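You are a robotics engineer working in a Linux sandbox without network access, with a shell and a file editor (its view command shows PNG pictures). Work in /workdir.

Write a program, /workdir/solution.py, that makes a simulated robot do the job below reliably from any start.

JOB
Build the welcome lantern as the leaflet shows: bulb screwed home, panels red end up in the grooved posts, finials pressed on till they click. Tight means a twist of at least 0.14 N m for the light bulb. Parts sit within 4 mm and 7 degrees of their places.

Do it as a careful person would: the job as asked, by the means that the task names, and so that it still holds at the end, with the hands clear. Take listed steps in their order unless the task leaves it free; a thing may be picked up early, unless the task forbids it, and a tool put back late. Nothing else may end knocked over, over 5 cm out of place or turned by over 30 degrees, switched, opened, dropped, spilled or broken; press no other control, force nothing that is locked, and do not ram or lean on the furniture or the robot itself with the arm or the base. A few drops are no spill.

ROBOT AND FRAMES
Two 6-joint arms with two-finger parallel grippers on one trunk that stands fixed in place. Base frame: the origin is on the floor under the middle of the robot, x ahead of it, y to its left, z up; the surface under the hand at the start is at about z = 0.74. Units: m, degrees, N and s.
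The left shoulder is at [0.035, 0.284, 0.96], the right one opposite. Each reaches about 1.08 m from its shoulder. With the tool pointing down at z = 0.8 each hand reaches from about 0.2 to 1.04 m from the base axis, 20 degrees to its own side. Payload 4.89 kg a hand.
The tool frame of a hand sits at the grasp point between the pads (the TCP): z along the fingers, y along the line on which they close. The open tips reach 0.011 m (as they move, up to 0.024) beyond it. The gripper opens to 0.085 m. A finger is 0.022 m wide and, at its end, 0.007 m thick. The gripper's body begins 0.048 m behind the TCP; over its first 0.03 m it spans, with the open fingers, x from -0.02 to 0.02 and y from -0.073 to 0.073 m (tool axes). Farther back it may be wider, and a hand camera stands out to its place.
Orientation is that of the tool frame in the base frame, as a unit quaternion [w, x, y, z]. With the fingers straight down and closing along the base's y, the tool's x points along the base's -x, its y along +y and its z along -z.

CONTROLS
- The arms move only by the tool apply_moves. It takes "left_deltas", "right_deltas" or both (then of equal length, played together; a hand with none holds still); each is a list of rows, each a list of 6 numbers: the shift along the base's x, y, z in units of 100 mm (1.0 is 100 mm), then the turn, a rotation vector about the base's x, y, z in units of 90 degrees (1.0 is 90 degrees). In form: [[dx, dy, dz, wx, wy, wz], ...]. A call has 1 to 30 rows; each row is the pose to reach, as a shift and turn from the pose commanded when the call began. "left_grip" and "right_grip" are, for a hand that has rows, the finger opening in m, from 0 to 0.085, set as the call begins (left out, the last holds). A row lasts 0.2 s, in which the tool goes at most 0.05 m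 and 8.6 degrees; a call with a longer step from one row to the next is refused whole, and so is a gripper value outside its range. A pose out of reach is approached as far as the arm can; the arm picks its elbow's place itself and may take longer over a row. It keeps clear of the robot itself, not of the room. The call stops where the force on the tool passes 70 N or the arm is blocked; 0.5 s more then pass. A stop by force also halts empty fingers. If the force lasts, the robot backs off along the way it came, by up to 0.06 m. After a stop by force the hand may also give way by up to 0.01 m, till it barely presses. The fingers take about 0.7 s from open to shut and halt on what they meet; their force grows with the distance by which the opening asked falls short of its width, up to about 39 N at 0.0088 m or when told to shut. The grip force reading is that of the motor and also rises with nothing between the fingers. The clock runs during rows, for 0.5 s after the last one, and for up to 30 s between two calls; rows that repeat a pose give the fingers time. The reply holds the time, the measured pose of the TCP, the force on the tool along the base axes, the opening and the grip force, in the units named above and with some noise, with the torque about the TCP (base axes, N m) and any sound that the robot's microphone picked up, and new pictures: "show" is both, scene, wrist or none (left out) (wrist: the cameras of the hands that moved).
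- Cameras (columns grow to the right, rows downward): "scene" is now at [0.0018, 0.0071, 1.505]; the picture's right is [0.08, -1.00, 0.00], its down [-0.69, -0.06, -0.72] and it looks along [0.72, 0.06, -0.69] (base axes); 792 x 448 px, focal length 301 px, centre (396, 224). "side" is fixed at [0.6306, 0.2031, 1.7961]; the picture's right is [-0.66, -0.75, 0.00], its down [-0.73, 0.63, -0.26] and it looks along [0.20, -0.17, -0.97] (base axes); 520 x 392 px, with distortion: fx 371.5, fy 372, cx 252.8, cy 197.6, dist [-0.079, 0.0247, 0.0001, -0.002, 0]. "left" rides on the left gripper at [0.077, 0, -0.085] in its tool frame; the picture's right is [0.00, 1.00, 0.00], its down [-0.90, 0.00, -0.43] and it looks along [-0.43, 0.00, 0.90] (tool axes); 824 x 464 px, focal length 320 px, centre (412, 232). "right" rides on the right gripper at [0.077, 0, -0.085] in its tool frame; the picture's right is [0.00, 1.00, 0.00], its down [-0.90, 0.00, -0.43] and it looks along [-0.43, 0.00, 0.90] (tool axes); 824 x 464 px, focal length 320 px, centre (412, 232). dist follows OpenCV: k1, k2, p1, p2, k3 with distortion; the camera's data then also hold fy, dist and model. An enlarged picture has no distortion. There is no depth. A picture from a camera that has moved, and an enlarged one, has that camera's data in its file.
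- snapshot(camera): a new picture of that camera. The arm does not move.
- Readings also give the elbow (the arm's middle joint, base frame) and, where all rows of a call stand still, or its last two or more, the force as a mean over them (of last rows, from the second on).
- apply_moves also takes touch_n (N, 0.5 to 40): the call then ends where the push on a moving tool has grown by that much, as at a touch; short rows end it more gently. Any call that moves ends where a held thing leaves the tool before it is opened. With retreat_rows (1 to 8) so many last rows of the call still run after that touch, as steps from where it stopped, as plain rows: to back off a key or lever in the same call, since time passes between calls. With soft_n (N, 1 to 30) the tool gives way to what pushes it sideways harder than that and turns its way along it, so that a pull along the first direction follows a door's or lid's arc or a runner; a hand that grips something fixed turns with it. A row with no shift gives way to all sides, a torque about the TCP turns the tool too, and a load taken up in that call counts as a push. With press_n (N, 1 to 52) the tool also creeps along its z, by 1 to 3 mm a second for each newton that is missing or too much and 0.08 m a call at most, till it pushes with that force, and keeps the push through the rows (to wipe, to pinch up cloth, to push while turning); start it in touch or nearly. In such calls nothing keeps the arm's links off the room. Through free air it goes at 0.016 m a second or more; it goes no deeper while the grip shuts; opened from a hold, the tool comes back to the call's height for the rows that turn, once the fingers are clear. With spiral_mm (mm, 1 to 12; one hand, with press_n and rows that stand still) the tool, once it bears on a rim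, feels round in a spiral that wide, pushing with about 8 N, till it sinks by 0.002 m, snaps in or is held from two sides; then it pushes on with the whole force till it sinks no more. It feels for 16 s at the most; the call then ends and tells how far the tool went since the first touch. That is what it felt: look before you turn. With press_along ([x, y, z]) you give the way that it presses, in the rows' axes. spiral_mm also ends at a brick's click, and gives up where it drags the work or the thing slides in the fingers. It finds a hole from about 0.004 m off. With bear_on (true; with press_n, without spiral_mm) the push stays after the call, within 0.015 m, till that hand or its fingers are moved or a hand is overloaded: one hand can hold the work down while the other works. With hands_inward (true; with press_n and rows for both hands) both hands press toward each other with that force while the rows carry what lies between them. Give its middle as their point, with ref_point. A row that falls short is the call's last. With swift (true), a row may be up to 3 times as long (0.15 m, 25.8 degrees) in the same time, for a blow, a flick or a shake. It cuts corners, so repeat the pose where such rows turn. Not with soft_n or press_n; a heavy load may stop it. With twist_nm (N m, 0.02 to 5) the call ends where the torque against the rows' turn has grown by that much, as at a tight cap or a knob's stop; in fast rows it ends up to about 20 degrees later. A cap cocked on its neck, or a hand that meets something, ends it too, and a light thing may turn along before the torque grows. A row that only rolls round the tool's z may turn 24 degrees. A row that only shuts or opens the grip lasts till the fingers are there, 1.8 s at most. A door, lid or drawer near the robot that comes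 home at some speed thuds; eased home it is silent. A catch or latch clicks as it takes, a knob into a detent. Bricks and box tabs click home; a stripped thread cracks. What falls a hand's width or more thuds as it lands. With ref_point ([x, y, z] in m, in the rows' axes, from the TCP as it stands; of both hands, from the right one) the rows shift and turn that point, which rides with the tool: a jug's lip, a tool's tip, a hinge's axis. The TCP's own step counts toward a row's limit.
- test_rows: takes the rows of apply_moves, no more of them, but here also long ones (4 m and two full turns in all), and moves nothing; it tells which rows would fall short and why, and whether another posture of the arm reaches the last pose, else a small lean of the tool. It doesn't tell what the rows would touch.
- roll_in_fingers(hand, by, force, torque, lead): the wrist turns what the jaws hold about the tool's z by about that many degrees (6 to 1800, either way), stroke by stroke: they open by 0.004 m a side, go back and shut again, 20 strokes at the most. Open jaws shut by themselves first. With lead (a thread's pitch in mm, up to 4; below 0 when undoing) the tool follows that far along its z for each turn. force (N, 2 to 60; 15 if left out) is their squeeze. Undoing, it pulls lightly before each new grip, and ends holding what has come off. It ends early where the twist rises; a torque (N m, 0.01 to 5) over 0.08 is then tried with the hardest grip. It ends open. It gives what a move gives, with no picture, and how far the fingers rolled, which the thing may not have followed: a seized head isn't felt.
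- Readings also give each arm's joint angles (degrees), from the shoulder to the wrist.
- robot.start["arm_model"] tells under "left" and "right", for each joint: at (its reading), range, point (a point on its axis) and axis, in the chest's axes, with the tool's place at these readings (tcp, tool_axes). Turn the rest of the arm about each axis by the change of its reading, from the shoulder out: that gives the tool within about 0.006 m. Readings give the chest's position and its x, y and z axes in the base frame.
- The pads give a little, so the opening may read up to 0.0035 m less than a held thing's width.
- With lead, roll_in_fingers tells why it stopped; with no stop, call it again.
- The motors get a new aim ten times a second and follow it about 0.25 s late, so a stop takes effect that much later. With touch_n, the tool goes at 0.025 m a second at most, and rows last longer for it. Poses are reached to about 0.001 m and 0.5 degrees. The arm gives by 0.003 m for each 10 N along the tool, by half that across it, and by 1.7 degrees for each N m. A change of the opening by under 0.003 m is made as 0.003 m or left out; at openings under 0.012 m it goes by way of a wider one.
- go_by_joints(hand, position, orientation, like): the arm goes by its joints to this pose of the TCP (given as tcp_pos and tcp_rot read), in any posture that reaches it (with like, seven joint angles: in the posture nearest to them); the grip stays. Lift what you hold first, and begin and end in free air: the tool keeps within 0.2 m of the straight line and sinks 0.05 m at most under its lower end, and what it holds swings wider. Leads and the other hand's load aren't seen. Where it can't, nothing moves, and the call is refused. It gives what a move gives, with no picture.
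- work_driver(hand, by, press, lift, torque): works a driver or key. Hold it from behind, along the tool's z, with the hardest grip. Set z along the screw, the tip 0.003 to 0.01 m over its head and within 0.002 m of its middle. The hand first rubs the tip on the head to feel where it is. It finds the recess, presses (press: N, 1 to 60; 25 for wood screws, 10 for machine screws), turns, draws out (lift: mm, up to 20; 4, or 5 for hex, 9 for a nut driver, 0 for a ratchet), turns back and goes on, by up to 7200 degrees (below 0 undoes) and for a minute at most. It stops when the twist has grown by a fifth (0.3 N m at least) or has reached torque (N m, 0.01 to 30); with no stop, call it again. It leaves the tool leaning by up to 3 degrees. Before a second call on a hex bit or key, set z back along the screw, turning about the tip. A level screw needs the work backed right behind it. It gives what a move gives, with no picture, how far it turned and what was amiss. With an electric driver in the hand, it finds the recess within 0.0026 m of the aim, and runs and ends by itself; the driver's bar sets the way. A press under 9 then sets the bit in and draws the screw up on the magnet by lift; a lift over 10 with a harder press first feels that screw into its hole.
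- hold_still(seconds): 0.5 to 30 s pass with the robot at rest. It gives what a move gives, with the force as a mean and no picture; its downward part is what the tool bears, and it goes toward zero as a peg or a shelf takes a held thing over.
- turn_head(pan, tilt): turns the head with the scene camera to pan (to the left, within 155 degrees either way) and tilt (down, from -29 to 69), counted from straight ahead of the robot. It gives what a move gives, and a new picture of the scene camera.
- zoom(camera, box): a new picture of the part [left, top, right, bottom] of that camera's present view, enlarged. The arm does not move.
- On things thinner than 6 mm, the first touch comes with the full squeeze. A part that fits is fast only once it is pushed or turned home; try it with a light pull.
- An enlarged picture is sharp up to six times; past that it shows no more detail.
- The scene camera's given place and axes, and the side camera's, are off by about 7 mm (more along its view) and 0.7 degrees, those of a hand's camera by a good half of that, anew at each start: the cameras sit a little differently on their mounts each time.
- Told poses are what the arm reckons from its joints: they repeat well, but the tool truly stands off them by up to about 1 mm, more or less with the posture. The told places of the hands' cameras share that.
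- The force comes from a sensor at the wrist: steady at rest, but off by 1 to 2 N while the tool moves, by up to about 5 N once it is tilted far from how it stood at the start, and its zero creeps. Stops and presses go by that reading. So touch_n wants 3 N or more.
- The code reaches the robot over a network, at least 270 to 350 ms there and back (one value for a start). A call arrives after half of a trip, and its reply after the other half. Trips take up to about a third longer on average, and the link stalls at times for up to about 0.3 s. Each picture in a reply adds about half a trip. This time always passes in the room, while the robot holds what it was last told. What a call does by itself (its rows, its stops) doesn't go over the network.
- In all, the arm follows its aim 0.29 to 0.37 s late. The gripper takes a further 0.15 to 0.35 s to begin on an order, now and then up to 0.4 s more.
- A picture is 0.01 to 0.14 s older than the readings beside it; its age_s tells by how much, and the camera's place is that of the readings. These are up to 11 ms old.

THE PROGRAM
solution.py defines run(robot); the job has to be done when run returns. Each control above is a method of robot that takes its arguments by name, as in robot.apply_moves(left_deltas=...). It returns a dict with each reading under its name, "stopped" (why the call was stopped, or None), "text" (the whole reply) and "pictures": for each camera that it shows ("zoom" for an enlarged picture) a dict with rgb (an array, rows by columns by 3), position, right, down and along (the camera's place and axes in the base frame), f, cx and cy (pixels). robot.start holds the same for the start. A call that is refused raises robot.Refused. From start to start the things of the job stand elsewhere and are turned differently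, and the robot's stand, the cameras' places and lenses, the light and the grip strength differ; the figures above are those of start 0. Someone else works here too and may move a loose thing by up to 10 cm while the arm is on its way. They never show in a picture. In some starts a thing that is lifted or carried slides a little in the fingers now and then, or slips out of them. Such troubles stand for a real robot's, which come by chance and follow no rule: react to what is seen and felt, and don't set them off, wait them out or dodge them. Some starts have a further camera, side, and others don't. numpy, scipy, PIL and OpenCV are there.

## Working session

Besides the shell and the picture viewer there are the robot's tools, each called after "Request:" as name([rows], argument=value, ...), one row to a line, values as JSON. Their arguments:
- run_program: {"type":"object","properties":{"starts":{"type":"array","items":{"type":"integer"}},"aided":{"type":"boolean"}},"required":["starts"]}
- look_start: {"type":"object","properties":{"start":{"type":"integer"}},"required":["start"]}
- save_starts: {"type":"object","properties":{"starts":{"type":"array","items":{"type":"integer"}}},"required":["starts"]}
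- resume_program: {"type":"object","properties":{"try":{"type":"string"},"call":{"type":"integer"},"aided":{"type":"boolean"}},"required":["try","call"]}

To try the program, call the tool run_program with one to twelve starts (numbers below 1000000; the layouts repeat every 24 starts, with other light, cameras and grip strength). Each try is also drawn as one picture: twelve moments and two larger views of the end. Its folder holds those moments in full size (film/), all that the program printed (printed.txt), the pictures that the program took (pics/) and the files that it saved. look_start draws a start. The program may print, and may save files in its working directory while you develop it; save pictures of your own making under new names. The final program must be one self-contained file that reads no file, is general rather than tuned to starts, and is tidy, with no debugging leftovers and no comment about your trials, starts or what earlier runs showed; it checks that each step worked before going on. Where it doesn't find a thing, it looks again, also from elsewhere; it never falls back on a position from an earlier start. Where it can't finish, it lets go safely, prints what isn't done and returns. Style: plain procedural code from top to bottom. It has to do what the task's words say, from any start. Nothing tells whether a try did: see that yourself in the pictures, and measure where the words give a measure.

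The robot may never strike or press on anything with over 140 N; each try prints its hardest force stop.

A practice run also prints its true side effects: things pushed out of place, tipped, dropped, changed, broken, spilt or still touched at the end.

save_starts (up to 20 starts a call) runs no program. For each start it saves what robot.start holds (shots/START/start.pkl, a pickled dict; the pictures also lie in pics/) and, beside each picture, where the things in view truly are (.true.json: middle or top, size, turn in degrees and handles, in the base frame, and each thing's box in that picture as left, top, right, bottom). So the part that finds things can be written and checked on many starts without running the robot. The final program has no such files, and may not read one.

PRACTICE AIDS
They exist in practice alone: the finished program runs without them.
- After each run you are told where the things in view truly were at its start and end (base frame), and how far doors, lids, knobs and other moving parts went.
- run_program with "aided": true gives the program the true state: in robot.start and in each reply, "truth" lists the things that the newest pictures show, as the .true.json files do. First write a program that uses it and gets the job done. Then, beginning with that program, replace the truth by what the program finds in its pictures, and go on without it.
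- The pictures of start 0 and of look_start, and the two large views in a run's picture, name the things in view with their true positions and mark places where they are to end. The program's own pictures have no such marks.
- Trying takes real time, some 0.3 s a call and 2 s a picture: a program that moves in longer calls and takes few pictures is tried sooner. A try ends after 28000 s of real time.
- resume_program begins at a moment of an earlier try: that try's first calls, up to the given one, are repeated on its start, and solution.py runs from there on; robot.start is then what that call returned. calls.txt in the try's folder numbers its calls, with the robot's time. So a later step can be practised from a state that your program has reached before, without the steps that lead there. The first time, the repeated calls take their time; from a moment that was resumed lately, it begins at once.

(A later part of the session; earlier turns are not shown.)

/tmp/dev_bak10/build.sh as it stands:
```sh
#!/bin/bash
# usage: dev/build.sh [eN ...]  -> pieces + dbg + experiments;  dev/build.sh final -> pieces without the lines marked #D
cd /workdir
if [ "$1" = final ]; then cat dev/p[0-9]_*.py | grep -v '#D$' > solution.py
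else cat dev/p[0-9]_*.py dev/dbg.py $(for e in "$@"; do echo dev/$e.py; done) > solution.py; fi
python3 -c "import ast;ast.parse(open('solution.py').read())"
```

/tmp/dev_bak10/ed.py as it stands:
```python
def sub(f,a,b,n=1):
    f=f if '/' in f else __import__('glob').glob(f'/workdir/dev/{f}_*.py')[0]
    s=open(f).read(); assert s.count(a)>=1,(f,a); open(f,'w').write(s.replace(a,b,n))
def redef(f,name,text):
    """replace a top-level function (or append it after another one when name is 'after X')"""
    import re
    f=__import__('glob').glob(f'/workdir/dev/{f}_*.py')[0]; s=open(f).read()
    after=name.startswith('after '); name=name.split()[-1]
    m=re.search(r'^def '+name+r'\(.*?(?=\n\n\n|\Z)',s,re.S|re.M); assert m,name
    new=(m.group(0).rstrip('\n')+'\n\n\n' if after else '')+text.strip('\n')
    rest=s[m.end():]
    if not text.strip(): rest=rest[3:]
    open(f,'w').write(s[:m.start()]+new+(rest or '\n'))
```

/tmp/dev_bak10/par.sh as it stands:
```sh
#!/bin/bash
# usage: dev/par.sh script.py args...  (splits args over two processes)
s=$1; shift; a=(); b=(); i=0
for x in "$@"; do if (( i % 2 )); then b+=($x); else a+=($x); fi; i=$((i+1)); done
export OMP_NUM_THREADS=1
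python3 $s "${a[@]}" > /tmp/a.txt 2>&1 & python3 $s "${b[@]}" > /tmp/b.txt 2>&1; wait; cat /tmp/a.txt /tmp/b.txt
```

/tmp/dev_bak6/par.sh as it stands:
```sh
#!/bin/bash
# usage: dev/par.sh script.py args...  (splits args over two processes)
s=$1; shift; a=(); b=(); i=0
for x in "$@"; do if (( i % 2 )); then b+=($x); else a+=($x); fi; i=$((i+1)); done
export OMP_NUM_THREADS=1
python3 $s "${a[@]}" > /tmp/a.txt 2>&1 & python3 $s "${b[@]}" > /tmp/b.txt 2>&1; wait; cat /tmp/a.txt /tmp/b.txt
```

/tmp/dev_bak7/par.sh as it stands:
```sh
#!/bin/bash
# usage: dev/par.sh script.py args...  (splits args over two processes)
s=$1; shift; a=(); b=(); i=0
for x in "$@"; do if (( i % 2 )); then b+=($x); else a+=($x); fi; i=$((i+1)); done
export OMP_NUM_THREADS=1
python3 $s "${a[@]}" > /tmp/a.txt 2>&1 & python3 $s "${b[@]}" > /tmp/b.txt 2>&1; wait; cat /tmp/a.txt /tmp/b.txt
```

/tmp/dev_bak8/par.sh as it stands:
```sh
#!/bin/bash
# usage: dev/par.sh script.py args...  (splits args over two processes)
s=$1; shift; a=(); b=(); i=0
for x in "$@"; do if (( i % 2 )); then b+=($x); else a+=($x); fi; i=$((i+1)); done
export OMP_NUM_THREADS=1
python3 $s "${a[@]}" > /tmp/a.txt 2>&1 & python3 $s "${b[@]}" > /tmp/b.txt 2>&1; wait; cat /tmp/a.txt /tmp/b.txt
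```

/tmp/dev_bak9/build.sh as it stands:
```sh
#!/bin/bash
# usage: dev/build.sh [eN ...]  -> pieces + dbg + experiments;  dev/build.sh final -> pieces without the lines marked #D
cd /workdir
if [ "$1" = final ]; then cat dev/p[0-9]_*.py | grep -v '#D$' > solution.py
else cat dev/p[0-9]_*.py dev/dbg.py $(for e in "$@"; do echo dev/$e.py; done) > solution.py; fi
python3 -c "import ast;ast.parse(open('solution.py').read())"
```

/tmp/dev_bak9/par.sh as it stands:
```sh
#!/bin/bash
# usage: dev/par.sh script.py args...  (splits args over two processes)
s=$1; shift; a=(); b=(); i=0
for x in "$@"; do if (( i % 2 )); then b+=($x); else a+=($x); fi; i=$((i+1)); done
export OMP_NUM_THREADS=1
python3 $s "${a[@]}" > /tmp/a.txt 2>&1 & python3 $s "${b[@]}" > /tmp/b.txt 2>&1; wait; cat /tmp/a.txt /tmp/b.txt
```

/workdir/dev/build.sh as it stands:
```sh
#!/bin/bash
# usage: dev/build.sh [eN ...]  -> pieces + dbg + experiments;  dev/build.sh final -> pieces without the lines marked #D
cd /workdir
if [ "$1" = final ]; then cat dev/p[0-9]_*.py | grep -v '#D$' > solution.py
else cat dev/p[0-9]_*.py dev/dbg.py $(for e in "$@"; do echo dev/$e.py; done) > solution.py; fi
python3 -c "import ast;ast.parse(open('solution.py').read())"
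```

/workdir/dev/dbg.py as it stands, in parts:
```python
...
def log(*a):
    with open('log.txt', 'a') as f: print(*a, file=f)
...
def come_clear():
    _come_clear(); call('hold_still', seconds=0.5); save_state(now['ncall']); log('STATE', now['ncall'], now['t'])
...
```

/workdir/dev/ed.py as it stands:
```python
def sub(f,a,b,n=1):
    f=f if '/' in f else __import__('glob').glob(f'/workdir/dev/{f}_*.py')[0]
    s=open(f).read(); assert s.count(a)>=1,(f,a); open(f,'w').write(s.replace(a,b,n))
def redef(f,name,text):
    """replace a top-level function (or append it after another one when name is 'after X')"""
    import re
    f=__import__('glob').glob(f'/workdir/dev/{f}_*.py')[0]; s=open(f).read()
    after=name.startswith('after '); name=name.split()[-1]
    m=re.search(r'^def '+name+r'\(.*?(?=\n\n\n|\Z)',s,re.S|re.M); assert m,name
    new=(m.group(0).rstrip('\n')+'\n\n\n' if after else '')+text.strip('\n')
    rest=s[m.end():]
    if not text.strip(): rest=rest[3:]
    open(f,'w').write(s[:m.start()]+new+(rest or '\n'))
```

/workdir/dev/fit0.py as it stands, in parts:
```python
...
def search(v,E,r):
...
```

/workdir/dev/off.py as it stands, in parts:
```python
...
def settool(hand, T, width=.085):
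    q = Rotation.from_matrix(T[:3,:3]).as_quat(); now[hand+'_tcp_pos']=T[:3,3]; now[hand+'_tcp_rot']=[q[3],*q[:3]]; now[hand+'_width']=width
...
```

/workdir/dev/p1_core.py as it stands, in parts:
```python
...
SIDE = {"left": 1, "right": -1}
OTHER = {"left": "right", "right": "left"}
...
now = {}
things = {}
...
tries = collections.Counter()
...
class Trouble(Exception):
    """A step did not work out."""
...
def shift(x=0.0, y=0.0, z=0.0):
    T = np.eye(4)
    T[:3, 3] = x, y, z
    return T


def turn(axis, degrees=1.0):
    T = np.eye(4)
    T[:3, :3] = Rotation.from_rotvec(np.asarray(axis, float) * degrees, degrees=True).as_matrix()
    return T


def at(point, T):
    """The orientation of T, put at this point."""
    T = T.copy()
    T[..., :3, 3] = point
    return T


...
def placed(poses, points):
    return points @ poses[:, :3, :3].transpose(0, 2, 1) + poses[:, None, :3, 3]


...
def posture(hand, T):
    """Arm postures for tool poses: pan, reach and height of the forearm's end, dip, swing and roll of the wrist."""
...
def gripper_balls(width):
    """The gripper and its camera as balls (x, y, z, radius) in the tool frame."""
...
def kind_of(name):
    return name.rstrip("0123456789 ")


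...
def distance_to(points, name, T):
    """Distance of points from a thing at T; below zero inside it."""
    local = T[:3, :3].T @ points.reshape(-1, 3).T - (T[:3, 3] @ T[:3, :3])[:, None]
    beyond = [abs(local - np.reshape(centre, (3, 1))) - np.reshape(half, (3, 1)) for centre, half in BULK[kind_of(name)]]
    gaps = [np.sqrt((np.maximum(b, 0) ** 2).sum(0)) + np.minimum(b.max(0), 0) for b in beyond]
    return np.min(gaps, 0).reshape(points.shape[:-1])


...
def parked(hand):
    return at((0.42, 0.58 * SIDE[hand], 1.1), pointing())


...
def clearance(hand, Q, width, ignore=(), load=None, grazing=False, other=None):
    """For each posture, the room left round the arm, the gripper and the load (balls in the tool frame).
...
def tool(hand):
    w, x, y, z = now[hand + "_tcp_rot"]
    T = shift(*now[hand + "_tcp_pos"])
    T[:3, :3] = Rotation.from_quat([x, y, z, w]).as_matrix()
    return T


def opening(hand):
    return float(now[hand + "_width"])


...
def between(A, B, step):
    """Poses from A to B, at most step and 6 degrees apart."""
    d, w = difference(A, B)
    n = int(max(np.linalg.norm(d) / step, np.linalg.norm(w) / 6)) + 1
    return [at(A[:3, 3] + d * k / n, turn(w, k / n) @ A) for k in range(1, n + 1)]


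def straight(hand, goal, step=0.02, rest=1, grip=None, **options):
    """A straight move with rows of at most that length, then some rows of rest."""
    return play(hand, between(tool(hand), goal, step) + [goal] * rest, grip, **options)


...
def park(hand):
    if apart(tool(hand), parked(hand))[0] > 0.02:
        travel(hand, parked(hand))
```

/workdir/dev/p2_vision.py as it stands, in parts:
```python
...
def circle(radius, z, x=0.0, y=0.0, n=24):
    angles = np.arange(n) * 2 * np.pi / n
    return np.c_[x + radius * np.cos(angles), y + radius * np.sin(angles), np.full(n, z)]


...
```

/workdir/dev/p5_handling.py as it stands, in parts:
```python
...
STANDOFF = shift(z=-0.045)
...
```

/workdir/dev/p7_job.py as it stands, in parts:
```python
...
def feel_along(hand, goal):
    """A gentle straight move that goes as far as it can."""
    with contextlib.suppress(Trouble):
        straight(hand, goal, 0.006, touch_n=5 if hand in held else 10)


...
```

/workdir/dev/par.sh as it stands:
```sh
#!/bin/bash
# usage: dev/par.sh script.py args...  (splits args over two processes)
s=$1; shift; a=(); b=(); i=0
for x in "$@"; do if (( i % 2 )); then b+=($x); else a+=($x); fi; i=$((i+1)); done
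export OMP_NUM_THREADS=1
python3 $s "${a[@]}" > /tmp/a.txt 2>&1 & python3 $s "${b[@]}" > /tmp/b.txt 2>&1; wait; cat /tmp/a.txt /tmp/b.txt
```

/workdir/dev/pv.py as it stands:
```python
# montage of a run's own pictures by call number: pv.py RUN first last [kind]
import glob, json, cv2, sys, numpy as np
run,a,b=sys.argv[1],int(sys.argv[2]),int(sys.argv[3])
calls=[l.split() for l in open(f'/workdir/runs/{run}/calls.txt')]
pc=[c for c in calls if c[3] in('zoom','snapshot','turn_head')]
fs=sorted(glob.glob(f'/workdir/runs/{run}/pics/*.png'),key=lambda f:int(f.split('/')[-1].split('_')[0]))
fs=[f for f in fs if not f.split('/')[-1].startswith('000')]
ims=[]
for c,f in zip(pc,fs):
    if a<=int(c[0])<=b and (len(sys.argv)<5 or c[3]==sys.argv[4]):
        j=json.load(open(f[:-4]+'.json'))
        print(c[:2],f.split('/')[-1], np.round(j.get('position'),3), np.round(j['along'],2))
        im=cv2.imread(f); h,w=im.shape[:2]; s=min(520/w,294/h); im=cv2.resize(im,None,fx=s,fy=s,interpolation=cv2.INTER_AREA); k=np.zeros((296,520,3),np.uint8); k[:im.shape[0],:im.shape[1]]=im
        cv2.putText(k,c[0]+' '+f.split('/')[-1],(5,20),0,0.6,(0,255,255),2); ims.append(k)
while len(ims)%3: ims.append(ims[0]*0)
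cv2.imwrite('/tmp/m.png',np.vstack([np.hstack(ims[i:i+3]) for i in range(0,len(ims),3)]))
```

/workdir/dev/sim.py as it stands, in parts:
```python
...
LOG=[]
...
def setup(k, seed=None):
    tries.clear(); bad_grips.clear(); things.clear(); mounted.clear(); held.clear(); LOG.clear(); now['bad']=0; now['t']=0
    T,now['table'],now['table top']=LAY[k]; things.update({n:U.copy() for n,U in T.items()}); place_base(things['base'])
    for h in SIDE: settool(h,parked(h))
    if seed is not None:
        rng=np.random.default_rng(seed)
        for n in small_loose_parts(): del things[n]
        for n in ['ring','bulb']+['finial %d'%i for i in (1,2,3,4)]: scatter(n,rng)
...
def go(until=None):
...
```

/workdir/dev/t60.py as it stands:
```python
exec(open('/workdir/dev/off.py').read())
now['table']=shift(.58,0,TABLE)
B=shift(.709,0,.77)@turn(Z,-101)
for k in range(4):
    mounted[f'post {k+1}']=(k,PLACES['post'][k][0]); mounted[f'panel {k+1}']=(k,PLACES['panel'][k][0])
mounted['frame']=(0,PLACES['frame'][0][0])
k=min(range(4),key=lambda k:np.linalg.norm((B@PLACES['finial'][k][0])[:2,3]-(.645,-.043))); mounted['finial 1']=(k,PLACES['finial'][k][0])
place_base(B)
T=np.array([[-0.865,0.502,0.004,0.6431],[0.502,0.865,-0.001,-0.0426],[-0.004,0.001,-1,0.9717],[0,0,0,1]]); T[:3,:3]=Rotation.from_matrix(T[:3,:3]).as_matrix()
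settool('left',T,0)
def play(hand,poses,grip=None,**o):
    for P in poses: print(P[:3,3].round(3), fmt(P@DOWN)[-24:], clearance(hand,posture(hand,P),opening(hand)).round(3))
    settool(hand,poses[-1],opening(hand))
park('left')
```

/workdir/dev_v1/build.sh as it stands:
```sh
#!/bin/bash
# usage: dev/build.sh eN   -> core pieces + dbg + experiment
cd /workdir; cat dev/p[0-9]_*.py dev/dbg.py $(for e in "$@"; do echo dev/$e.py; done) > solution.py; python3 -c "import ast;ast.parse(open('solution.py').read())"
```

```bash
cd /workdir
cat >> dev/t60.py <<'E'
print()
T=np.array([[0.8388, -0.4202, 0.3463, 0.7421], [-0.3883, -0.9074, -0.1606, -0.149], [0.3817, 0.0003, -0.9243, 0.811], [0.0, 0.0, 0.0, 1.0]])
settool('right',T,.033)
P=np.array([T]+between(T,shift(z=.01)@T@STANDOFF,.005))
print(clearance('right',posture('right',P),.033).round(4))
E
python3 dev/t60.py | tail -3; grep -n "straight(\|feel_along(\|play(\|crowding(\|awkwardness(\|travel(" dev/p[3-7]_*.py | cut -c1-175; sed -n 1,78p dev/p6_fallen.py; sed -n '/^def choose_press/,$p' dev/p6_fallen.py
```

```text
[ 0.004   0.0009 -0.0027 -0.0055 -0.0075 -0.008  -0.0084 -0.0078 -0.0053
 -0.0023 -0.0027 -0.0024]
dev/p3_looking.py:67:    travel(hand, max(cameras, key=merit)["tool"], 0.085)
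dev/p3_looking.py:228:        travel(OTHER[hand], max(cameras, key=merit)["tool"], 0.085)
dev/p4_finding.py:360:            travel(hand, at(spot, pointing(yaw * side, tilt) @ turn(Z, roll * side)), 0.085)
dev/p5_handling.py:85:def crowding(hand, T, width, ignore):
dev/p5_handling.py:92:def awkwardness(hand, T, width, ignore, steepest=62):
dev/p5_handling.py:95:    costs[np.isfinite(costs)] += crowding(hand, T[np.isfinite(costs)], width, ignore)
dev/p5_handling.py:118:                costs += crowding(hand, grips, gap_for(name), [name, "spacer"] if kind == "frame" else [name])
dev/p5_handling.py:129:                cost = total[batch] + crowding(hand, ends[batch], gap_for(name), ignore)
dev/p5_handling.py:142:    touched = straight(hand, near, 0.008, touch_n=6)
dev/p5_handling.py:145:        touched = straight(hand, grip, 0.004, touch_n=6)
dev/p5_handling.py:148:        touched = straight(hand, shift(z=0.0015) @ tool(hand))
dev/p5_handling.py:155:        straight(hand, grip @ STANDOFF)
dev/p5_handling.py:160:    straight(hand, shift(z=LIFT.get(kind, 0.015)) @ tool(hand), 0.006)
dev/p5_handling.py:182:    travel(hand, plan[1] @ STANDOFF, gap_for(name))
dev/p5_handling.py:190:    straight(hand, grip @ STANDOFF)
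dev/p5_handling.py:199:    straight(hand, tool(hand) @ STANDOFF, 0.008)
dev/p5_handling.py:205:        if straight(hand, shift(z=0.01) @ goal, 0.005, rest=0, touch_n=5):
dev/p5_handling.py:207:    straight(hand, shift(z=-0.004) @ goal, 0.002, touch_n=4)
dev/p5_handling.py:226:    travel(hand, above)
dev/p5_handling.py:230:        straight(hand, shift(z=0.01) @ above, 0.006)
dev/p5_handling.py:298:    travel(hand, shift(z=HOVER[kind]) @ goals[plan[2]][0] @ inv(grip))
dev/p5_handling.py:322:                straight(hand, above @ aim, 0.005)
dev/p5_handling.py:327:                straight(hand, above @ aim, 0.005)
dev/p5_handling.py:335:        straight(hand, above @ aim, 0.005)
dev/p6_fallen.py:49:        costs = cost + awkwardness(hand, poses, 0, []) / 4 + strain(hand, poses @ STANDOFF) / 20
dev/p6_fallen.py:52:            costs[left] += awkwardness(hand, shift(*point) @ turns[left], 0, [name]) / 24
dev/p6_fallen.py:60:    travel(hand, G @ STANDOFF, 0)
dev/p6_fallen.py:63:    if straight(hand, G, 0.004, touch_n=4):
dev/p6_fallen.py:66:    straight(hand, shift(*motion) @ G, 0.005, touch_n=7)
dev/p6_fallen.py:68:    straight(hand, shift(*-0.004 * unit(motion)) @ tool(hand) @ STANDOFF, 0.008, touch_n=10)
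dev/p6_fallen.py:120:    taking = np.min([awkwardness(hand, G, gap_for(name), [name], 98) + strain(hand, G @ STANDOFF, 98)
dev/p6_fallen.py:153:            costs[left] += awkwardness(hand, M @ poses[left], DRAG_GAP, [name]) / 4
dev/p6_fallen.py:167:    travel(hand, shift(z=0.025) @ G, DRAG_GAP)
dev/p6_fallen.py:168:    straight(hand, shift(z=-0.005) @ G, 0.003, touch_n=3)
dev/p6_fallen.py:170:    play(hand, [tool(hand)] * 3, **pressing)
dev/p6_fallen.py:172:    play(hand, [P for A, B in zip(corners, corners[1:]) for P in between(A, B, 0.005)] + corners[-1:], **pressing)
dev/p6_fallen.py:175:    straight(hand, shift(z=0.05) @ tool(hand), touch_n=8)
dev/p7_job.py:14:        costs = awkwardness(hand, poses, width, [name]) + strain(hand, shift(z=0.04) @ poses) + lean(poses @ DOWN) / 3
dev/p7_job.py:80:    travel(hand, shift(z=0.045) @ G, 0.06)
dev/p7_job.py:81:    straight(hand, shift(z=0.02) @ G)
dev/p7_job.py:83:    stopped = straight(hand, G, 0.004, touch_n=6)
dev/p7_job.py:87:    straight(hand, shift(z=0.05) @ tool(hand), grip=0.06)
dev/p7_job.py:102:    travel(hand, shift(z=0.03) @ G, 0)
dev/p7_job.py:109:        play(hand, [tool(hand)] * 4, press_n=push, press_along=[0, 0, -1])
dev/p7_job.py:112:    straight(hand, shift(z=0.03) @ G, 0.006)
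dev/p7_job.py:176:def feel_along(hand, goal):
dev/p7_job.py:179:        straight(hand, goal, 0.006, touch_n=5 if hand in held else 10)
dev/p7_job.py:186:            feel_along(hand, shift(z=0.01) @ tool(hand) @ STANDOFF)
dev/p7_job.py:192:            feel_along(hand, shift(z=-0.25) @ tool(hand))
dev/p7_job.py:201:            feel_along(hand, shift(z=0.02) @ tool(hand) @ STANDOFF)


# ---------------------------------------------------------------- parts that no grip reaches

def on_fingertips(yaw, tilt, width):
    """The tool pose in which the fingertips, at this opening, stand on the origin."""
    return shift(z=0.011 * abs(np.sin(np.radians(tilt)))) @ pointing(yaw, tilt) @ shift(z=-fingertip(width))


def strokes(name):
    """Ways to push a part toward the open, as (cost, first and last place of the fingertips)."""
    T = things[name]
    skin, centre = extent(name, T), middle(name, T) * [1, 1, 0]
    shadow = skin * [1, 1, 0] + (TABLE + 0.003) * Z
    tips = np.vstack([circle(0.009, z, n=8) for z in (0, 0.02, 0.04)])
    # The light spacer goes along with what lies on it, so such a part is pushed only a little.
    on_spacer = distance_to(extent("spacer", things["spacer"]), name, T).min() < 0.003
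    backs, lengths = np.arange(0, 0.11, 0.002), np.arange(0.02, 0.045 if on_spacer else 0.19, 0.01)
    sunk = min(distance_to_things(skin, [name]).min(), 0) - 0.002
    for direction, aside in itertools.product(circle(1, 0), (0, -0.006, 0.006)):
        moves = lengths[:, None, None] * direction
        ends = centre + moves[:, 0]
        free = np.logical_and.accumulate(distance_to_things(skin + moves, [name]).min(1) > sunk)
        reach = np.min([np.linalg.norm((ends - shoulder(hand))[:, :2], axis=1) for hand in SIDE], 0)
        room = distance_to_things(shadow + moves, [name]).min(1)
        costs = (10 * abs(lengths - 0.04) + 4 * rise(-room, -0.05, 0) + 2 * (room < 0.003)
                 + 30 * np.maximum(reach - 0.8, 0) + 20 * rise(-inland(ends), -0.09, -0.02)
                 + 200 * abs(aside) + 0.3 * tries["shove " + name] * chance.random())
        for height in np.arange(TABLE + 0.0015, skin[:, 2].max() - 0.0015, 0.002):
            trail = centre + aside * np.cross(Z, direction) + height * Z - backs[:, None] * direction
            met = distance_to(trail[:, None] + np.arange(0.0015, 0.02, 0.002)[:, None] * Z, name, T).min(1) < 0.0003
            if not met.any():
                continue
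            way = trail[met][-1] + np.r_[-0.02, -0.01, 0, lengths - 0.008][:, None] * direction
            clear = np.logical_and.accumulate(distance_to_things(way[:, None] + tips, [name]).min(1) > 0.001)[3:]
            if (free & clear).any():
                k = np.where(free & clear, costs, np.inf).argmin()
                yield costs[k], way[0], way[k + 3]
            if (clear >= free).all():
                break


def shove(name):
    """Pushes a part with the shut fingertips off what it leans on, out of a corner, or nearer."""
    turns = np.array([on_fingertips(yaw, tilt, 0) for yaw in range(0, 360, 15) for tilt in range(-60, 61, 15)])
    best = (np.inf, None)
    for (cost, first, last), hand in itertools.product(sorted(strokes(name), key=lambda stroke: stroke[0]), SIDE):
        poses = shift(*first) @ turns
        costs = cost + awkwardness(hand, poses, 0, []) / 4 + strain(hand, poses @ STANDOFF) / 20
        for point in np.linspace(first, last, 7)[1:]:
            left = costs < best[0]
            costs[left] += awkwardness(hand, shift(*point) @ turns[left], 0, [name]) / 24
        if costs.min() < best[0]:
            best = (costs.min(), (hand, poses[costs.argmin()], last - first))
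    if best[1] is None:
        raise Trouble(f"the {kind_of(name)} is out of reach")
    hand, G, motion = best[1]
    tries["shove " + name] += 1
    park(OTHER[hand])
    travel(hand, G @ STANDOFF, 0)
    set_grip(hand, 0)
    del things[name]
    if straight(hand, G, 0.004, touch_n=4):
        G = shift(z=0.001) @ tool(hand)
    settle(hand, G)
    straight(hand, shift(*motion) @ G, 0.005, touch_n=7)
    log('   shove', name, hand, fmt(G @ DOWN), motion.round(3), 'went', (tool(hand) - G)[:3, 3].round(3), now['stopped'], force(hand)) #D
    straight(hand, shift(*-0.004 * unit(motion)) @ tool(hand) @ STANDOFF, 0.008, touch_n=10)


# A panel is too wide for the fingers, so one that lies flat is dragged till its red end juts over the table's edge.
# Its state is a turn, a distance from that edge and a place along it, counted in steps.
TURNS, DEPTHS, ALONG = np.arange(-180, 180, 15), np.arange(0.026, 0.56, 0.01), np.arange(-0.62, 0.625, 0.01)
# It follows the fingertips round only while it also moves on.
MOVES = [(a, i * (1 + abs(a)), j * (1 + abs(a))) for a in (-1, 0, 1) for i in (-1, 0, 1) for j in (-1, 0, 1) if i or j]
DRAG_GAP = 0.079


def choose_press(name, motions):
    """The hand and pose in which the open fingertips best take the panel through these motions; and how many of them."""
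    T = things[name]
    face = T @ shift(z=-0.064) @ turn(X, -90 * np.sign(T[2, 1])) @ shift(z=0.002)
    tips, best = oblong(0.011, DRAG_GAP / 2 + 0.007, 0), (np.inf, None)
    feet = [shift(x, y) @ S for x in (0, -0.015, 0.015, -0.035, 0.035)
            for y in (0, -0.015, 0.015, -0.03, 0.03, -0.048, 0.048) for S in SPINS[::2]]
    feet = [F for F in feet if (abs(apply(F, tips)[:, :2]) < (0.047, 0.06)).all()]
    choices = [(face @ F, face @ F @ on_fingertips(0, tilt, DRAG_GAP), (tilt / 25) ** 2 + 400 * (F[:2, 3] ** 2).sum())
               for F in feet for tilt in range(-45, 46, 15)]
    feet, poses, extra = map(np.array, zip(*choices))
    for hand in SIDE:
        costs = extra + strain(hand, shift(z=0.04) @ poses)
        for count, M in enumerate([UPRIGHT] + motions):
            costs[inland(placed(M @ feet, tips)).min(1) < 0.008] = np.inf
            left = np.isfinite(costs)
            costs[left] += awkwardness(hand, M @ poses[left], DRAG_GAP, [name]) / 4
            if count and costs.min() - 3 * count < best[0]:
                best = (costs.min() - 3 * count, (hand, poses[costs.argmin()], count))
    if best[1] is None:
        raise Trouble("the fallen panel is out of reach")
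    return best[1]


def drag_stroke(name, way):
    """Presses the fingertips lightly on the panel, and drags it over the first steps of the way."""
    T = things[name]
    motions = [flat_pose(*step) @ inv(T) for step in way[1:6] or way]
    hand, G, count = choose_press(name, motions)
    park(OTHER[hand])
    travel(hand, shift(z=0.025) @ G, DRAG_GAP)
    straight(hand, shift(z=-0.005) @ G, 0.003, touch_n=3)
    pressing = {"press_n": 5, "press_along": [0, 0, -1]}
    play(hand, [tool(hand)] * 3, **pressing)
    corners = [M @ tool(hand) for M in [UPRIGHT] + motions[:count]]
    play(hand, [P for A, B in zip(corners, corners[1:]) for P in between(A, B, 0.005)] + corners[-1:], **pressing)
    log('   stroke', hand, np.round(flat_state(T), 3).tolist(), count, 'of', len(way) - 1, np.round(flat_state(motions[count - 1] @ T), 3).tolist(), force(hand)) #D
    things[name] = flat_pose(*flat_state(tool(hand) @ inv(corners[0]) @ T))
    straight(hand, shift(z=0.05) @ tool(hand), touch_n=8)
    return hand


def drag_to_edge(name):
    """Drags a flat panel to the table's edge, looking after each stroke."""
    things[name] = flat_pose(*flat_state(things[name]))
    for _ in range(14):
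        way = way_to_edge(name)
        swept = np.vstack([extent(name, flat_pose(*step)) for step in way[2:] or way])
        for other in small_loose_parts():
            if distance_to(swept, other, things[other]).min() < 0.002 and tries["clear " + other] < 2:
                tries["clear " + other] += 1
                return lay_aside(other, swept)
        hand = drag_stroke(name, way)
        T = things[name]
        view = take_picture(hand, extent(name, T), 0.03)
        guesses = [turn_about(T, a, middle(name, T)) for a in sorted(range(-45, 46, 3), key=abs)]
        things[name], share = best_fit(name, guesses, [view], UPRIGHT, (0.005, 0.005, 0, 0, 0, 5), (X, Y), 0.025)
        note('dragged', hand, view, [(name, things[name])], share) #D
        if share < 0.5:
            del things[name]
            raise Trouble("the panel did not follow the fingers")
        angle, depth, _ = flat_state(things[name])
        if abs(wrap(angle - 180)) < 9 and depth < DEPTHS[0] + 0.006:
            return


def rescue_panel(name):
    """Brings a fallen panel a step nearer to where its red end can be taken."""
    goals = [(flat_pose(angle, depth, y) @ S, abs(wrap(angle - 180)) / 90)
             for y in np.arange(-0.55, 0.56, 0.05) for S in QUARTERS[::2]
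             for angle, depth in ((180, 0.026), (90, 0.014), (-90, 0.014), (0, 0.026))]
    goals = [(P, cost) for P, cost in goals if distance_to_things(extent(name, P), [name]).min() > 0.02]
    if lies_flat(things[name]):
        drag_to_edge(name)
    elif choose(name, goals, 0.015) and (hand := take(name, lambda: goals, 0.015)):
        set_down(hand, goals)
    else:
        shove(name)
```

```bash
cd /workdir && python3 - <<'E'
import glob,re,numpy as np
rows=[]
for f in sorted(glob.glob('runs/0*/log.txt')):
    if int(f.split('/')[1][:3])<25: continue
    L=open(f).read().split('\n')
    for k,l in enumerate(L):
        m=re.match(r'(SLIP|DROPPED) (\w+).*?\(([-\d. ]+)\)',l)
        if not m: continue
        if m.group(1)=='SLIP' and any(x.startswith('DROPPED') for x in L[max(0,k-4):k]): continue
        p=np.array(m.group(3).split(),float); kind=m.group(2)
        fs=[]; n=0
        for x in L[k+1:k+120]:
            if x.startswith('====='):
                n+=1
                if n>1: break
            q=re.match(r'  found '+kind+r'.*?\(([-\d. ]+)\)',x)
            if q: fs.append(np.array(q.group(1).split(),float))
        before=[np.array(q.group(1).split(),float) for x in L[:k] if (q:=re.search(r'(?:found|examine|set down) '+kind+r'.*?\(([-\d. ]+)\)',x))]
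        new=[g for g in fs if all(np.linalg.norm((g-b)[:2])>0.015 for b in before)] or fs
        if new: rows.append((kind,m.group(1),round(p[2]-.74,2),round(min(np.linalg.norm((g-p)[:2]) for g in new),2)))
for kind in ('finial','panel','post','bulb','ring'):
    for how in ('SLIP','DROPPED'):
        r=sorted((h,d) for k,w,h,d in rows if k==kind and w==how)
        print(kind,how,len(r),' '.join('%.2f>%.2f'%x for x in r))
E
awk '{printf "%s %s %s;", $1,$2,substr($4,1,1)}' runs/057_start222/calls.txt | grep -o '.\{200\} h;.\{60\}'
```

```text
finial SLIP 30 0.02>0.02 0.02>0.24 0.03>0.07 0.04>0.05 0.05>0.05 0.05>0.14 0.06>0.04 0.06>0.05 0.07>0.05 0.07>0.06 0.07>0.07 0.07>0.10 0.07>0.10 0.07>0.11 0.11>0.06 0.12>0.03 0.15>0.09 0.16>0.16 0.17>0.02 0.18>0.05 0.18>0.33 0.19>0.16 0.19>0.22 0.19>0.31 0.20>0.03 0.20>0.14 0.21>0.17 0.21>0.29 0.22>0.24 0.23>0.18
finial DROPPED 17 0.03>0.04 0.03>0.06 0.04>0.07 0.04>0.08 0.05>0.10 0.05>0.12 0.05>0.16 0.06>0.13 0.07>0.13 0.07>0.15 0.14>0.20 0.18>0.09 0.19>0.36 0.20>0.00 0.20>0.15 0.21>0.00 0.21>0.27
panel SLIP 14 0.16>0.00 0.16>0.00 0.16>0.01 0.16>0.01 0.21>0.03 0.26>0.01 0.27>0.01 0.29>0.10 0.29>0.22 0.31>0.01 0.31>0.04 0.32>0.08 0.32>0.19 0.34>0.06
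panel DROPPED 13 0.17>0.01 0.17>0.15 0.17>0.16 0.17>0.19 0.18>0.15 0.24>0.14 0.26>0.30 0.32>0.00 0.32>0.11 0.33>0.05 0.33>0.13 0.34>0.16 0.34>0.20
post SLIP 13 0.03>0.00 0.20>0.01 0.20>0.04 0.20>0.05 0.20>0.06 0.20>0.53 0.21>0.06 0.21>0.11 0.21>0.21 0.27>0.00 0.27>0.05 0.28>0.14 0.30>0.08
post DROPPED 18 0.19>0.00 0.19>0.02 0.19>0.09 0.19>0.12 0.20>0.01 0.20>0.13 0.20>0.13 0.20>0.18 0.20>0.19 0.20>0.20 0.21>0.01 0.21>0.04 0.21>0.19 0.21>0.19 0.21>0.37 0.22>0.16 0.26>0.13 0.34>0.08
bulb SLIP 1 0.06>0.06
bulb DROPPED 6 0.05>0.02 0.06>0.04 0.06>0.05 0.07>0.04 0.07>0.06 0.10>0.20
ring SLIP 3 0.02>0.30 0.03>0.06 0.07>0.06
ring DROPPED 1 0.07>0.02
325.8 z;503 1326.3 z;504 1326.8 z;505 1337.8 a;506 1340.1 a;507 1345.9 a;508 1346.3 z;509 1346.8 z;510 1347.3 z;511 1347.7 z;512 1354.3 a;513 1355.7 a;514 1357.1 a;515 1358.5 a;516 1359.8 a;517 1361.6 h;518 1364.9 a;519 1370.5 a;520 1375.9 a;521 1379.5 a;522 1379
```

```bash
cd /workdir && python3 - <<'E'
exec(open('/workdir/dev/ed.py').read())
redef('p5','crowding','''
def crowding(hand, T, width, ignore):
    """A cost for how close the open hand comes to things at these poses, on its way in and on its way up."""
    room = np.ones(len(T))
    for U in (T, T @ shift(z=-0.022), T @ STANDOFF, shift(z=0.015) @ T):
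        left = room > 0.0008
        gaps = clearance(hand, posture(hand, U[left]), width, ignore, grazing=True, other=parked(OTHER[hand]))
        room[left] = np.minimum(room[left], gaps)
    return np.where(room > 0.0008, (np.maximum(0.009 - room, 0) / 0.004) ** 2, np.inf)
''')
redef('p7','after feel_along','''
def back_off(hand):
    """Draws the hand back along its fingers; where it would catch on something that way, also aside, or not at all."""
    def room(goal):
        way = np.array([T] + between(T, goal, 0.005))
        return min(clearance(hand, posture(hand, way), opening(hand), grazing=True).min().round(3), 0.003)

    T = tool(hand)
    goals = [shift(*aside) @ T @ STANDOFF for aside in (0.01 * Z, *circle(0.03, 0.01, n=8))]
    feel_along(hand, max(goals + [T], key=room))
''')
sub('p7','feel_along(hand, shift(z=0.01) @ tool(hand) @ STANDOFF)','back_off(hand)')
sub('p7','feel_along(hand, shift(z=0.02) @ tool(hand) @ STANDOFF)','back_off(hand)')
sub('p7','''    straight(hand, shift(z=0.03) @ G, 0.006)
    if not home''','''    # The first rise is partly used up in taking the push off the arm.
    for _ in range(2):
        straight(hand, shift(z=0.03) @ G, 0.006)
    if not home''')
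E
grep -n "^def circle" -A4 dev/p*.py; grep -h "pressed" runs/0[3-5]*/log.txt | grep -o "push [0-9]*" | sort | uniq -c
cat >> dev/t60.py <<'E'
back_off('right'); print(); park('right')
E
python3 dev/t60.py | sed -n '28,52p'; cat dev/sim.py; cat dev/e15.py
```

```text
dev/p2_vision.py:5:def circle(radius, z, x=0.0, y=0.0, n=24):
dev/p2_vision.py-6-    angles = np.arange(n) * 2 * np.pi / n
dev/p2_vision.py-7-    return np.c_[x + radius * np.cos(angles), y + radius * np.sin(angles), np.full(n, z)]
dev/p2_vision.py-8-
dev/p2_vision.py-9-
     24 push 20
    169 push 28
    172 push 36
      3 push 44
[ 0.742 -0.149  0.811] 811) yaw 155 lean 22>155 [0.004]
[ 0.742 -0.149  0.811] 811) yaw 155 lean 22>155 [0.004]

[ 0.741 -0.159  0.815] 815) yaw 153 lean 22>154 [0.009]
[ 0.739 -0.179  0.822] 822) yaw 149 lean 22>153 [0.025]
[ 0.733 -0.211  0.834] 834) yaw 142 lean 21>150 [0.058]
[ 0.726 -0.243  0.847] 847) yaw 135 lean 20>148 [0.079]
[ 0.718 -0.273  0.859] 859) yaw 127 lean 19>145 [0.092]
[ 0.707 -0.304  0.872] 872) yaw 120 lean 17>142 [0.104]
[ 0.696 -0.332  0.886] 886) yaw 113 lean 16>140 [0.117]
[ 0.683 -0.36   0.899] 899) yaw 106 lean 15>137 [0.13]
[ 0.669 -0.385  0.912] .912) yaw 99 lean 14>134 [0.143]
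[ 0.654 -0.41   0.925] .925) yaw 92 lean 13>131 [0.157]
[ 0.638 -0.432  0.938] .938) yaw 84 lean 12>129 [0.17]
[ 0.621 -0.453  0.951] .951) yaw 77 lean 11>126 [0.184]
[ 0.604 -0.473  0.965] .965) yaw 70 lean 10>123 [0.197]
[ 0.586 -0.491  0.978] 0.978) yaw 63 lean 9>121 [0.211]
[ 0.567 -0.507  0.992] 0.992) yaw 56 lean 8>118 [0.222]
[ 0.549 -0.521  1.005] 1.005) yaw 49 lean 7>115 [0.213]
[ 0.53  -0.534  1.019] 1.019) yaw 42 lean 6>112 [0.204]
[ 0.511 -0.546  1.032] 1.032) yaw 35 lean 5>110 [0.193]
[ 0.492 -0.556  1.046] 1.046) yaw 28 lean 4>107 [0.183]
[ 0.474 -0.564  1.059] 1.059) yaw 21 lean 3>104 [0.171]
[ 0.455 -0.571  1.073] 1.073) yaw 14 lean 2>102 [0.16]
[ 0.437 -0.576  1.087] 6 1.087) yaw 7 lean 1>99 [0.148]
# planning-only simulator: perfect knowledge, no pictures
exec(open('/workdir/dev/off.py').read())
import time
LOG=[]
def log(*a): LOG.append(' '.join(map(str,a)))
def note(*a): pass
def call(control, **a):
    now['text']=''; now['t']=now.get('t',0)+1; stopped=None
    if control=='apply_moves':
        for h in SIDE:
            if h+'_deltas' in a:
                r=np.array(a[h+'_deltas'][-1]); T=tool(h); w=opening(h)
                if h+'_grip' in a:
                    w=a[h+'_grip']
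                    if w==0 and now.get('aim'): w=WIDTH[kind_of(now['aim'])]
                settool(h, at(T[:3,3]+r[:3]/10, turn(r[3:]*90)@T), w)
                if not within_reach(posture(h,tool(h)),0.817)[0]: log('UNREACH',h,fmt(tool(h)@DOWN)); now['bad']=now.get('bad',0)+1
        if 'press_n' in a: now['clicked']=True
    if control=='roll_in_fingers': stopped='torque asked for'
    return {'stopped':stopped,'text':''}
for h in SIDE: now[h+'_force']=[0,0,0]; now[h+'_grip_force']=0
now['ncall']=0
def save_state(tag): pass
def take_picture(hand, points=None, margin=0): return camera_at(hand, tool(hand), opening(hand))
def examine(name, views): now['aim']=name; return len(views)>1
def read_grooves(name, T, views): return T, True
def measure_held(hand): pass
def find_base_again(hand):
    look_from_elsewhere(hand,'base',things['base'],[]); place_base(things['base'])
def bulb_height(hand):
    look_from_elsewhere(hand, "bulb", things['bulb'], [], SLANTED); return 0.0606
def lower(hand, goal): straight(hand, goal); return 0.0
def check_standing(hand, name): pass
def look_again(): raise RuntimeError('lost')
LAY=pickle.load(open('/workdir/dev/layouts.pkl','rb'))
def setup(k, seed=None):
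    tries.clear(); bad_grips.clear(); things.clear(); mounted.clear(); held.clear(); LOG.clear(); now['bad']=0; now['t']=0
    T,now['table'],now['table top']=LAY[k]; things.update({n:U.copy() for n,U in T.items()}); place_base(things['base'])
    for h in SIDE: settool(h,parked(h))
    if seed is not None:
        rng=np.random.default_rng(seed)
        for n in small_loose_parts(): del things[n]
        for n in ['ring','bulb']+['finial %d'%i for i in (1,2,3,4)]: scatter(n,rng)
def scatter(n,rng,box=((.61,-.45),(1.04,.33)),room=0.025,rest=None):
    things.pop(n,None)
    while True:
        R=RESTING[kind_of(n)][int(n=='finial 3')] if rest is None else rest
        U=shift(*rng.uniform(*box),TABLE)@turn(Z,rng.uniform(0,360))@R
        P=extent(n,U)
        if distance_to_things(P).min()>room and inland(P).min()>.02 and np.hypot(*U[:2,3])<1.06: things[n]=U; return
def go(until=None):
    done.clear(); done.add('survey'); out=[]
    while (step:=next_step(None)) and len(out)<2:
        title,action,args=step
        if title==until: break
        tries[title]+=1
        if tries[title]>5: out.append(title+' loops'); break
        log('=====',title); where=fmt(things[title]) if title in things else ''
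        try: action(*args); done.add(title)
        except Trouble as e:
            out.append(f'{title} {where}: {e}'); come_clear()
    return out
if __name__=='__main__':
    for a in sys.argv[1:]:
        k,seed=(list(map(int,a.split(':')))+[None])[:2]
        t0=time.time(); setup(k,seed); out=go()
        print(a,out or 'ok','aside',[l.split('(')[0].split('down')[1].strip() for l in LOG if 'set down' in l],'unreach',now['bad'],'%.0fs'%(time.time()-t0),flush=True)
# practice: the fingers are opened on purpose somewhere in a carry
DROP = {'panel': 0.4, 'post': 0.25, 'frame': 0.3, 'bulb': 0.25, 'ring': 0.3, 'finial': 0.3}
_play, _pick_up = play, pick_up
def pick_up(hand, name, grip):
    rng = now.setdefault('rng', np.random.default_rng(int(now['robot'].start['left_tcp_pos'][0] * 1e4) + int(now['robot'].start['right_tcp_pos'][1] * -1e4)))
    first = name not in now.setdefault('had', set()); now['had'].add(name)
    now['doom'] = int(rng.integers(6, 36)) if first and rng.random() < DROP.get(kind_of(name), 0) else None
    _pick_up(hand, name, grip)
def play(hand, poses, grip=None, **options):
    k = now.get('doom')
    if hand not in held or k is None or 'touch_n' in options or len(poses) < 4:
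        if 'touch_n' in options and hand in held: now['doom'] = None
        return _play(hand, poses, grip, **options)
    if k >= len(poses) - 1:
        now['doom'] = max(k - len(poses), 1); return _play(hand, poses, grip, **options)
    _play(hand, poses[:k], grip); now['doom'] = None
    name, g = held.pop(hand); log('DROPPED', name, 'at', fmt(tool(hand) @ g))
    _play(hand, poses[k:k + 4], opening(hand) + 0.012)
    raise Trouble(f'the {kind_of(name)} was dropped for practice')
```

```bash
cd /workdir && cat > dev/t61.py <<'E'
# audit of every row of every move in the planning simulator; also raises troubles at the standoff now and then
_name=__name__; __name__='x'
exec(open('/workdir/dev/sim.py').read())
_call=call; TIGHT={}
def call(control, **a):
    if control=='apply_moves':
        for h in SIDE:
            if h+'_deltas' in a:
                T=tool(h); P=[T]+[at(T[:3,3]+np.array(r[:3])/10, turn(np.array(r[3:])*90)@T) for r in a[h+'_deltas']]
                P=np.array([U for A,B in zip(P,P[1:]) for U in between(A,B,.005)])
                w=max(opening(h),a.get(h+'_grip',0)); balls=gripper_balls(round(w,4))
                C=placed(P,balls[:,:3]); who=[f.name for f in __import__('traceback').extract_stack()][-5:-2]
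                for n,U in things.items():
                    if n==now.get('aim') and 'travel' not in who or n=='spacer' and now.get('aim')=='frame': continue
                    if np.linalg.norm(P[:,:3,3]-U[:3,3],axis=1).min()>.4: continue
                    d=(distance_to(C,n,U)-balls[:,3]).min()
                    if d<0.002: key=(now.get('aim'),n,'/'.join(who)); TIGHT[key]=min(TIGHT.get(key,1),round(float(d)*1000,1))
    return _call(control,**a)
_examine=examine
def examine(name,views):
    r=_examine(name,views)
    if len(views)==3 and tries[name]==1 and kind_of(name)=='finial' and 'frame' in mounted: raise Moved()
    return r
class Moved(Exception): pass
_mount=mount
def mount(name):
    try: _mount(name)
    except Moved: come_clear()
for a in sys.argv[1:]:
    k,seed=(list(map(int,a.split(':')))+[None])[:2]
    t0=time.time(); TIGHT.clear(); setup(k,seed); out=go()
    print(a,out or 'ok','aside',[l.split('(')[0].split('down')[1].strip() for l in LOG if 'set down' in l],now['bad'] or '','%.0fs'%(time.time()-t0),TIGHT or '',flush=True)
E
python3 -c "import pickle; print(list(pickle.load(open('/workdir/dev/layouts.pkl','rb'))))"; nproc; time dev/par.sh dev/t61.py 0 1 2 3 4 5 6 7 8 9 10 11
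```

```text
[0, 1, 2, 3, 4, 5, 6, 7, 8, 9, 10, 11]
2
0 ok aside ['base', 'bulb', 'finial 2']  19s {('finial 4', 'frame', 'insert/lower/straight'): 1}
2 ok aside ['finial 4', 'base', 'finial 1']  18s {('finial 4', 'panel 3', 'lay_aside/take/travel'): -0.2, ('finial 1', 'frame', 'insert/lower/straight'): 1, ('finial 4', 'frame', 'insert/lower/straight'): 1}
4 ok aside ['finial 1', 'base', 'finial 4']  21s {('finial 1', 'frame', 'insert/lower/straight'): 1, ('finial 4', 'frame', 'insert/lower/straight'): 1}
6 ok aside ['ring', 'finial 1', 'finial 3', 'base', 'bulb']  23s {('finial 1', 'frame', 'insert/lower/straight'): 1, ('finial 3', 'frame', 'insert/lower/straight'): 1, ('finial 4', 'frame', 'insert/lower/straight'): 1}
8 ok aside ['finial 1', 'bulb', 'base']  19s 
10 ok aside ['finial 1', 'base']  17s {('finial 4', 'frame', 'insert/lower/straight'): 1}
1 ok aside ['ring', 'bulb', 'base', 'finial 4']  22s 
3 ok aside ['ring', 'base', 'bulb', 'finial 4'] 1 20s {('finial 3', 'frame', 'insert/lower/straight'): 1, ('finial 4', 'frame', 'insert/lower/straight'): 1}
5 ok aside ['finial 3', 'base']  16s {('finial 1', 'frame', 'insert/lower/straight'): 1, ('finial 2', 'frame', 'insert/lower/straight'): 1, ('finial 3', 'frame', 'insert/lower/straight'): 1, ('finial 4', 'frame', 'insert/lower/straight'): 1}
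7 ok aside ['bulb', 'base', 'finial 2'] 1 17s {('finial 2', 'frame', 'insert/lower/straight'): 1, ('finial 3', 'frame', 'insert/lower/straight'): 1, ('finial 3', 'frame', 'insert/let_go/set_grip'): 1}
9 ok aside ['finial 4', 'base', 'finial 2']  19s {('finial 1', 'frame', 'insert/lower/straight'): 1, ('finial 2', 'frame', 'insert/lower/straight'): 1, ('finial 3', 'frame', 'insert/lower/straight'): 1, ('finial 4', 'frame', 'insert/lower/straight'): 1}
11 ok aside ['finial 1', 'finial 2', 'base']  20s {('finial 1', 'frame', 'insert/lower/straight'): 1, ('finial 2', 'frame', 'insert/lower/straight'): 1, ('finial 3', 'frame', 'insert/lower/straight'): 1}
real	1m58.821s
user	3m46.482s
sys	0m2.863s
```

```bash
cd /workdir && python3 - <<'E'
s=open('dev/t61.py').read()
s=s.replace("if d<0.002:","if d<0.0005:").replace("w=max(opening(h),a.get(h+'_grip',0))","w=a.get(h+'_grip',opening(h))")
open('dev/t61.py','w').write(s)
E
time dev/par.sh dev/t61.py $(for s in 1 2 3 4; do for k in 0 1 2 3 4 5 6 7 8 9 10 11; do echo $k:$((s*100+k)); done; done) | sed 's/aside \[[^]]*\]//' | awk '{ if ($0 ~ /ok +[0-9]* *[0-9]+s $/) n++; else print } END {print n" clean"}'
```

```text
8:408 ['bulb (1.022 -0.253 0.760) yaw -163 lean 72>-163: the bulb is out of reach', 'bulb (1.022 -0.253 0.760) yaw -163 lean 72>-163: the bulb is out of reach']   8s 
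Traceback (most recent call last):
  File "/workdir/dev/t61.py", line 31, in <module>
    t0=time.time(); TIGHT.clear(); setup(k,seed); out=go()
                                                      ~~^^
  File "<string>", line 59, in go
  File "/workdir/dev/t61.py", line 27, in mount
    try: _mount(name)
         ~~~~~~^^^^^^
  File "/workdir/dev/p5_handling.py", line 394, in mount
    return rescue_panel(name) if kind == "panel" else lay_aside(name, lantern)
                                                      ~~~~~~~~~^^^^^^^^^^^^^^^
  File "/workdir/dev/p5_handling.py", line 270, in lay_aside
    shove(name)
    ~~~~~^^^^^^
  File "/workdir/dev/p6_fallen.py", line 67, in shove
    log('   shove', name, hand, fmt(G @ DOWN), motion.round(3), 'went', (tool(hand) - G)[:3, 3].round(3), now['stopped'], force(hand)) #D
                                                                                                          ~~~^^^^^^^^^^^
KeyError: 'stopped'
33 clean
real	7m58.955s
user	11m21.647s
sys	0m7.537s
```

```bash
cd /workdir && grep -c ok /tmp/a.txt /tmp/b.txt; grep " ok" /tmp/b.txt | tail -1 | cut -c1-20; sed -i "s/^now\['ncall'\]=0/now['ncall']=0; now['stopped']=None/" dev/sim.py; python3 - <<'E'
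s=open('dev/t61.py').read()
s=s.replace("for a in sys.argv[1:]:","""if os.environ.get('OLD'):
    def crowding(hand, T, width, ignore):
        room = np.min([clearance(hand, posture(hand, U), width, ignore, grazing=True, other=parked(OTHER[hand])) for U in (T, T @ shift(z=-0.025))], 0)
        return np.where(room > 0.0008, (np.maximum(0.009 - room, 0) / 0.004) ** 2, np.inf)
def shove(name): raise Trouble('needs a shove')
for a in sys.argv[1:]:""")
open('dev/t61.py','w').write(s)
E
L="7:107 9:109 11:111 1:201 3:203 5:205 7:207 9:209 11:211 1:301 3:303 5:305 7:307 9:309 11:311 1:401 3:403 5:405 7:407 9:409 11:411 8:408"; dev/par.sh dev/t61.py $L | sed 's/aside \[[^]]*\]//' | awk '{ if ($0 ~ /ok +[0-9]* *[0-9]+s $/) n++; else print } END {print n" clean"}' | tee /tmp/new.txt; OLD=1 dev/par.sh dev/t61.py $(grep -v clean /tmp/new.txt | cut -d' ' -f1) 0
```

```text
/tmp/a.txt:23
/tmp/b.txt:10
7:207 ok aside ['fin
3:303 ['bulb (1.006 -0.015 0.760) yaw -56 lean 72>-56: needs a shove', 'bulb (1.006 -0.015 0.760) yaw -56 lean 72>-56: needs a shove']   7s 
9:209 ['ring (1.021 0.118 0.740) yaw 167 lean 0>0: needs a shove', 'ring (1.021 0.118 0.740) yaw 167 lean 0>0: needs a shove']   4s 
8:408 ['bulb (1.022 -0.253 0.760) yaw -163 lean 72>-163: needs a shove', 'bulb (1.022 -0.253 0.760) yaw -163 lean 72>-163: needs a shove']   8s 
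19 clean
3:303 ['bulb (1.006 -0.015 0.760) yaw -56 lean 72>-56: needs a shove', 'bulb (1.006 -0.015 0.760) yaw -56 lean 72>-56: needs a shove'] aside ['ring', 'finial 2', 'base']  6s 
8:408 ['bulb (1.022 -0.253 0.760) yaw -163 lean 72>-163: needs a shove', 'bulb (1.022 -0.253 0.760) yaw -163 lean 72>-163: needs a shove'] aside ['finial 3', 'finial 4', 'base']  7s 
9:209 ['ring (1.021 0.118 0.740) yaw 167 lean 0>0: needs a shove', 'ring (1.021 0.118 0.740) yaw 167 lean 0>0: needs a shove'] aside ['bulb', 'base']  4s 
0 ok aside ['base', 'bulb', 'finial 2']  21s 
```

```bash
cd /workdir; dev/build.sh final; python3 dev/lint.py; dev/build.sh
```

```text
unused top ['run']
Counter({'table': 5, 'clicked': 5, 'table top': 5, 'base was': 3, 'robot': 2, 'held width': 2, 'turn': 2, 'taken from': 2, 'text': 1})
long []
nodoc []
```

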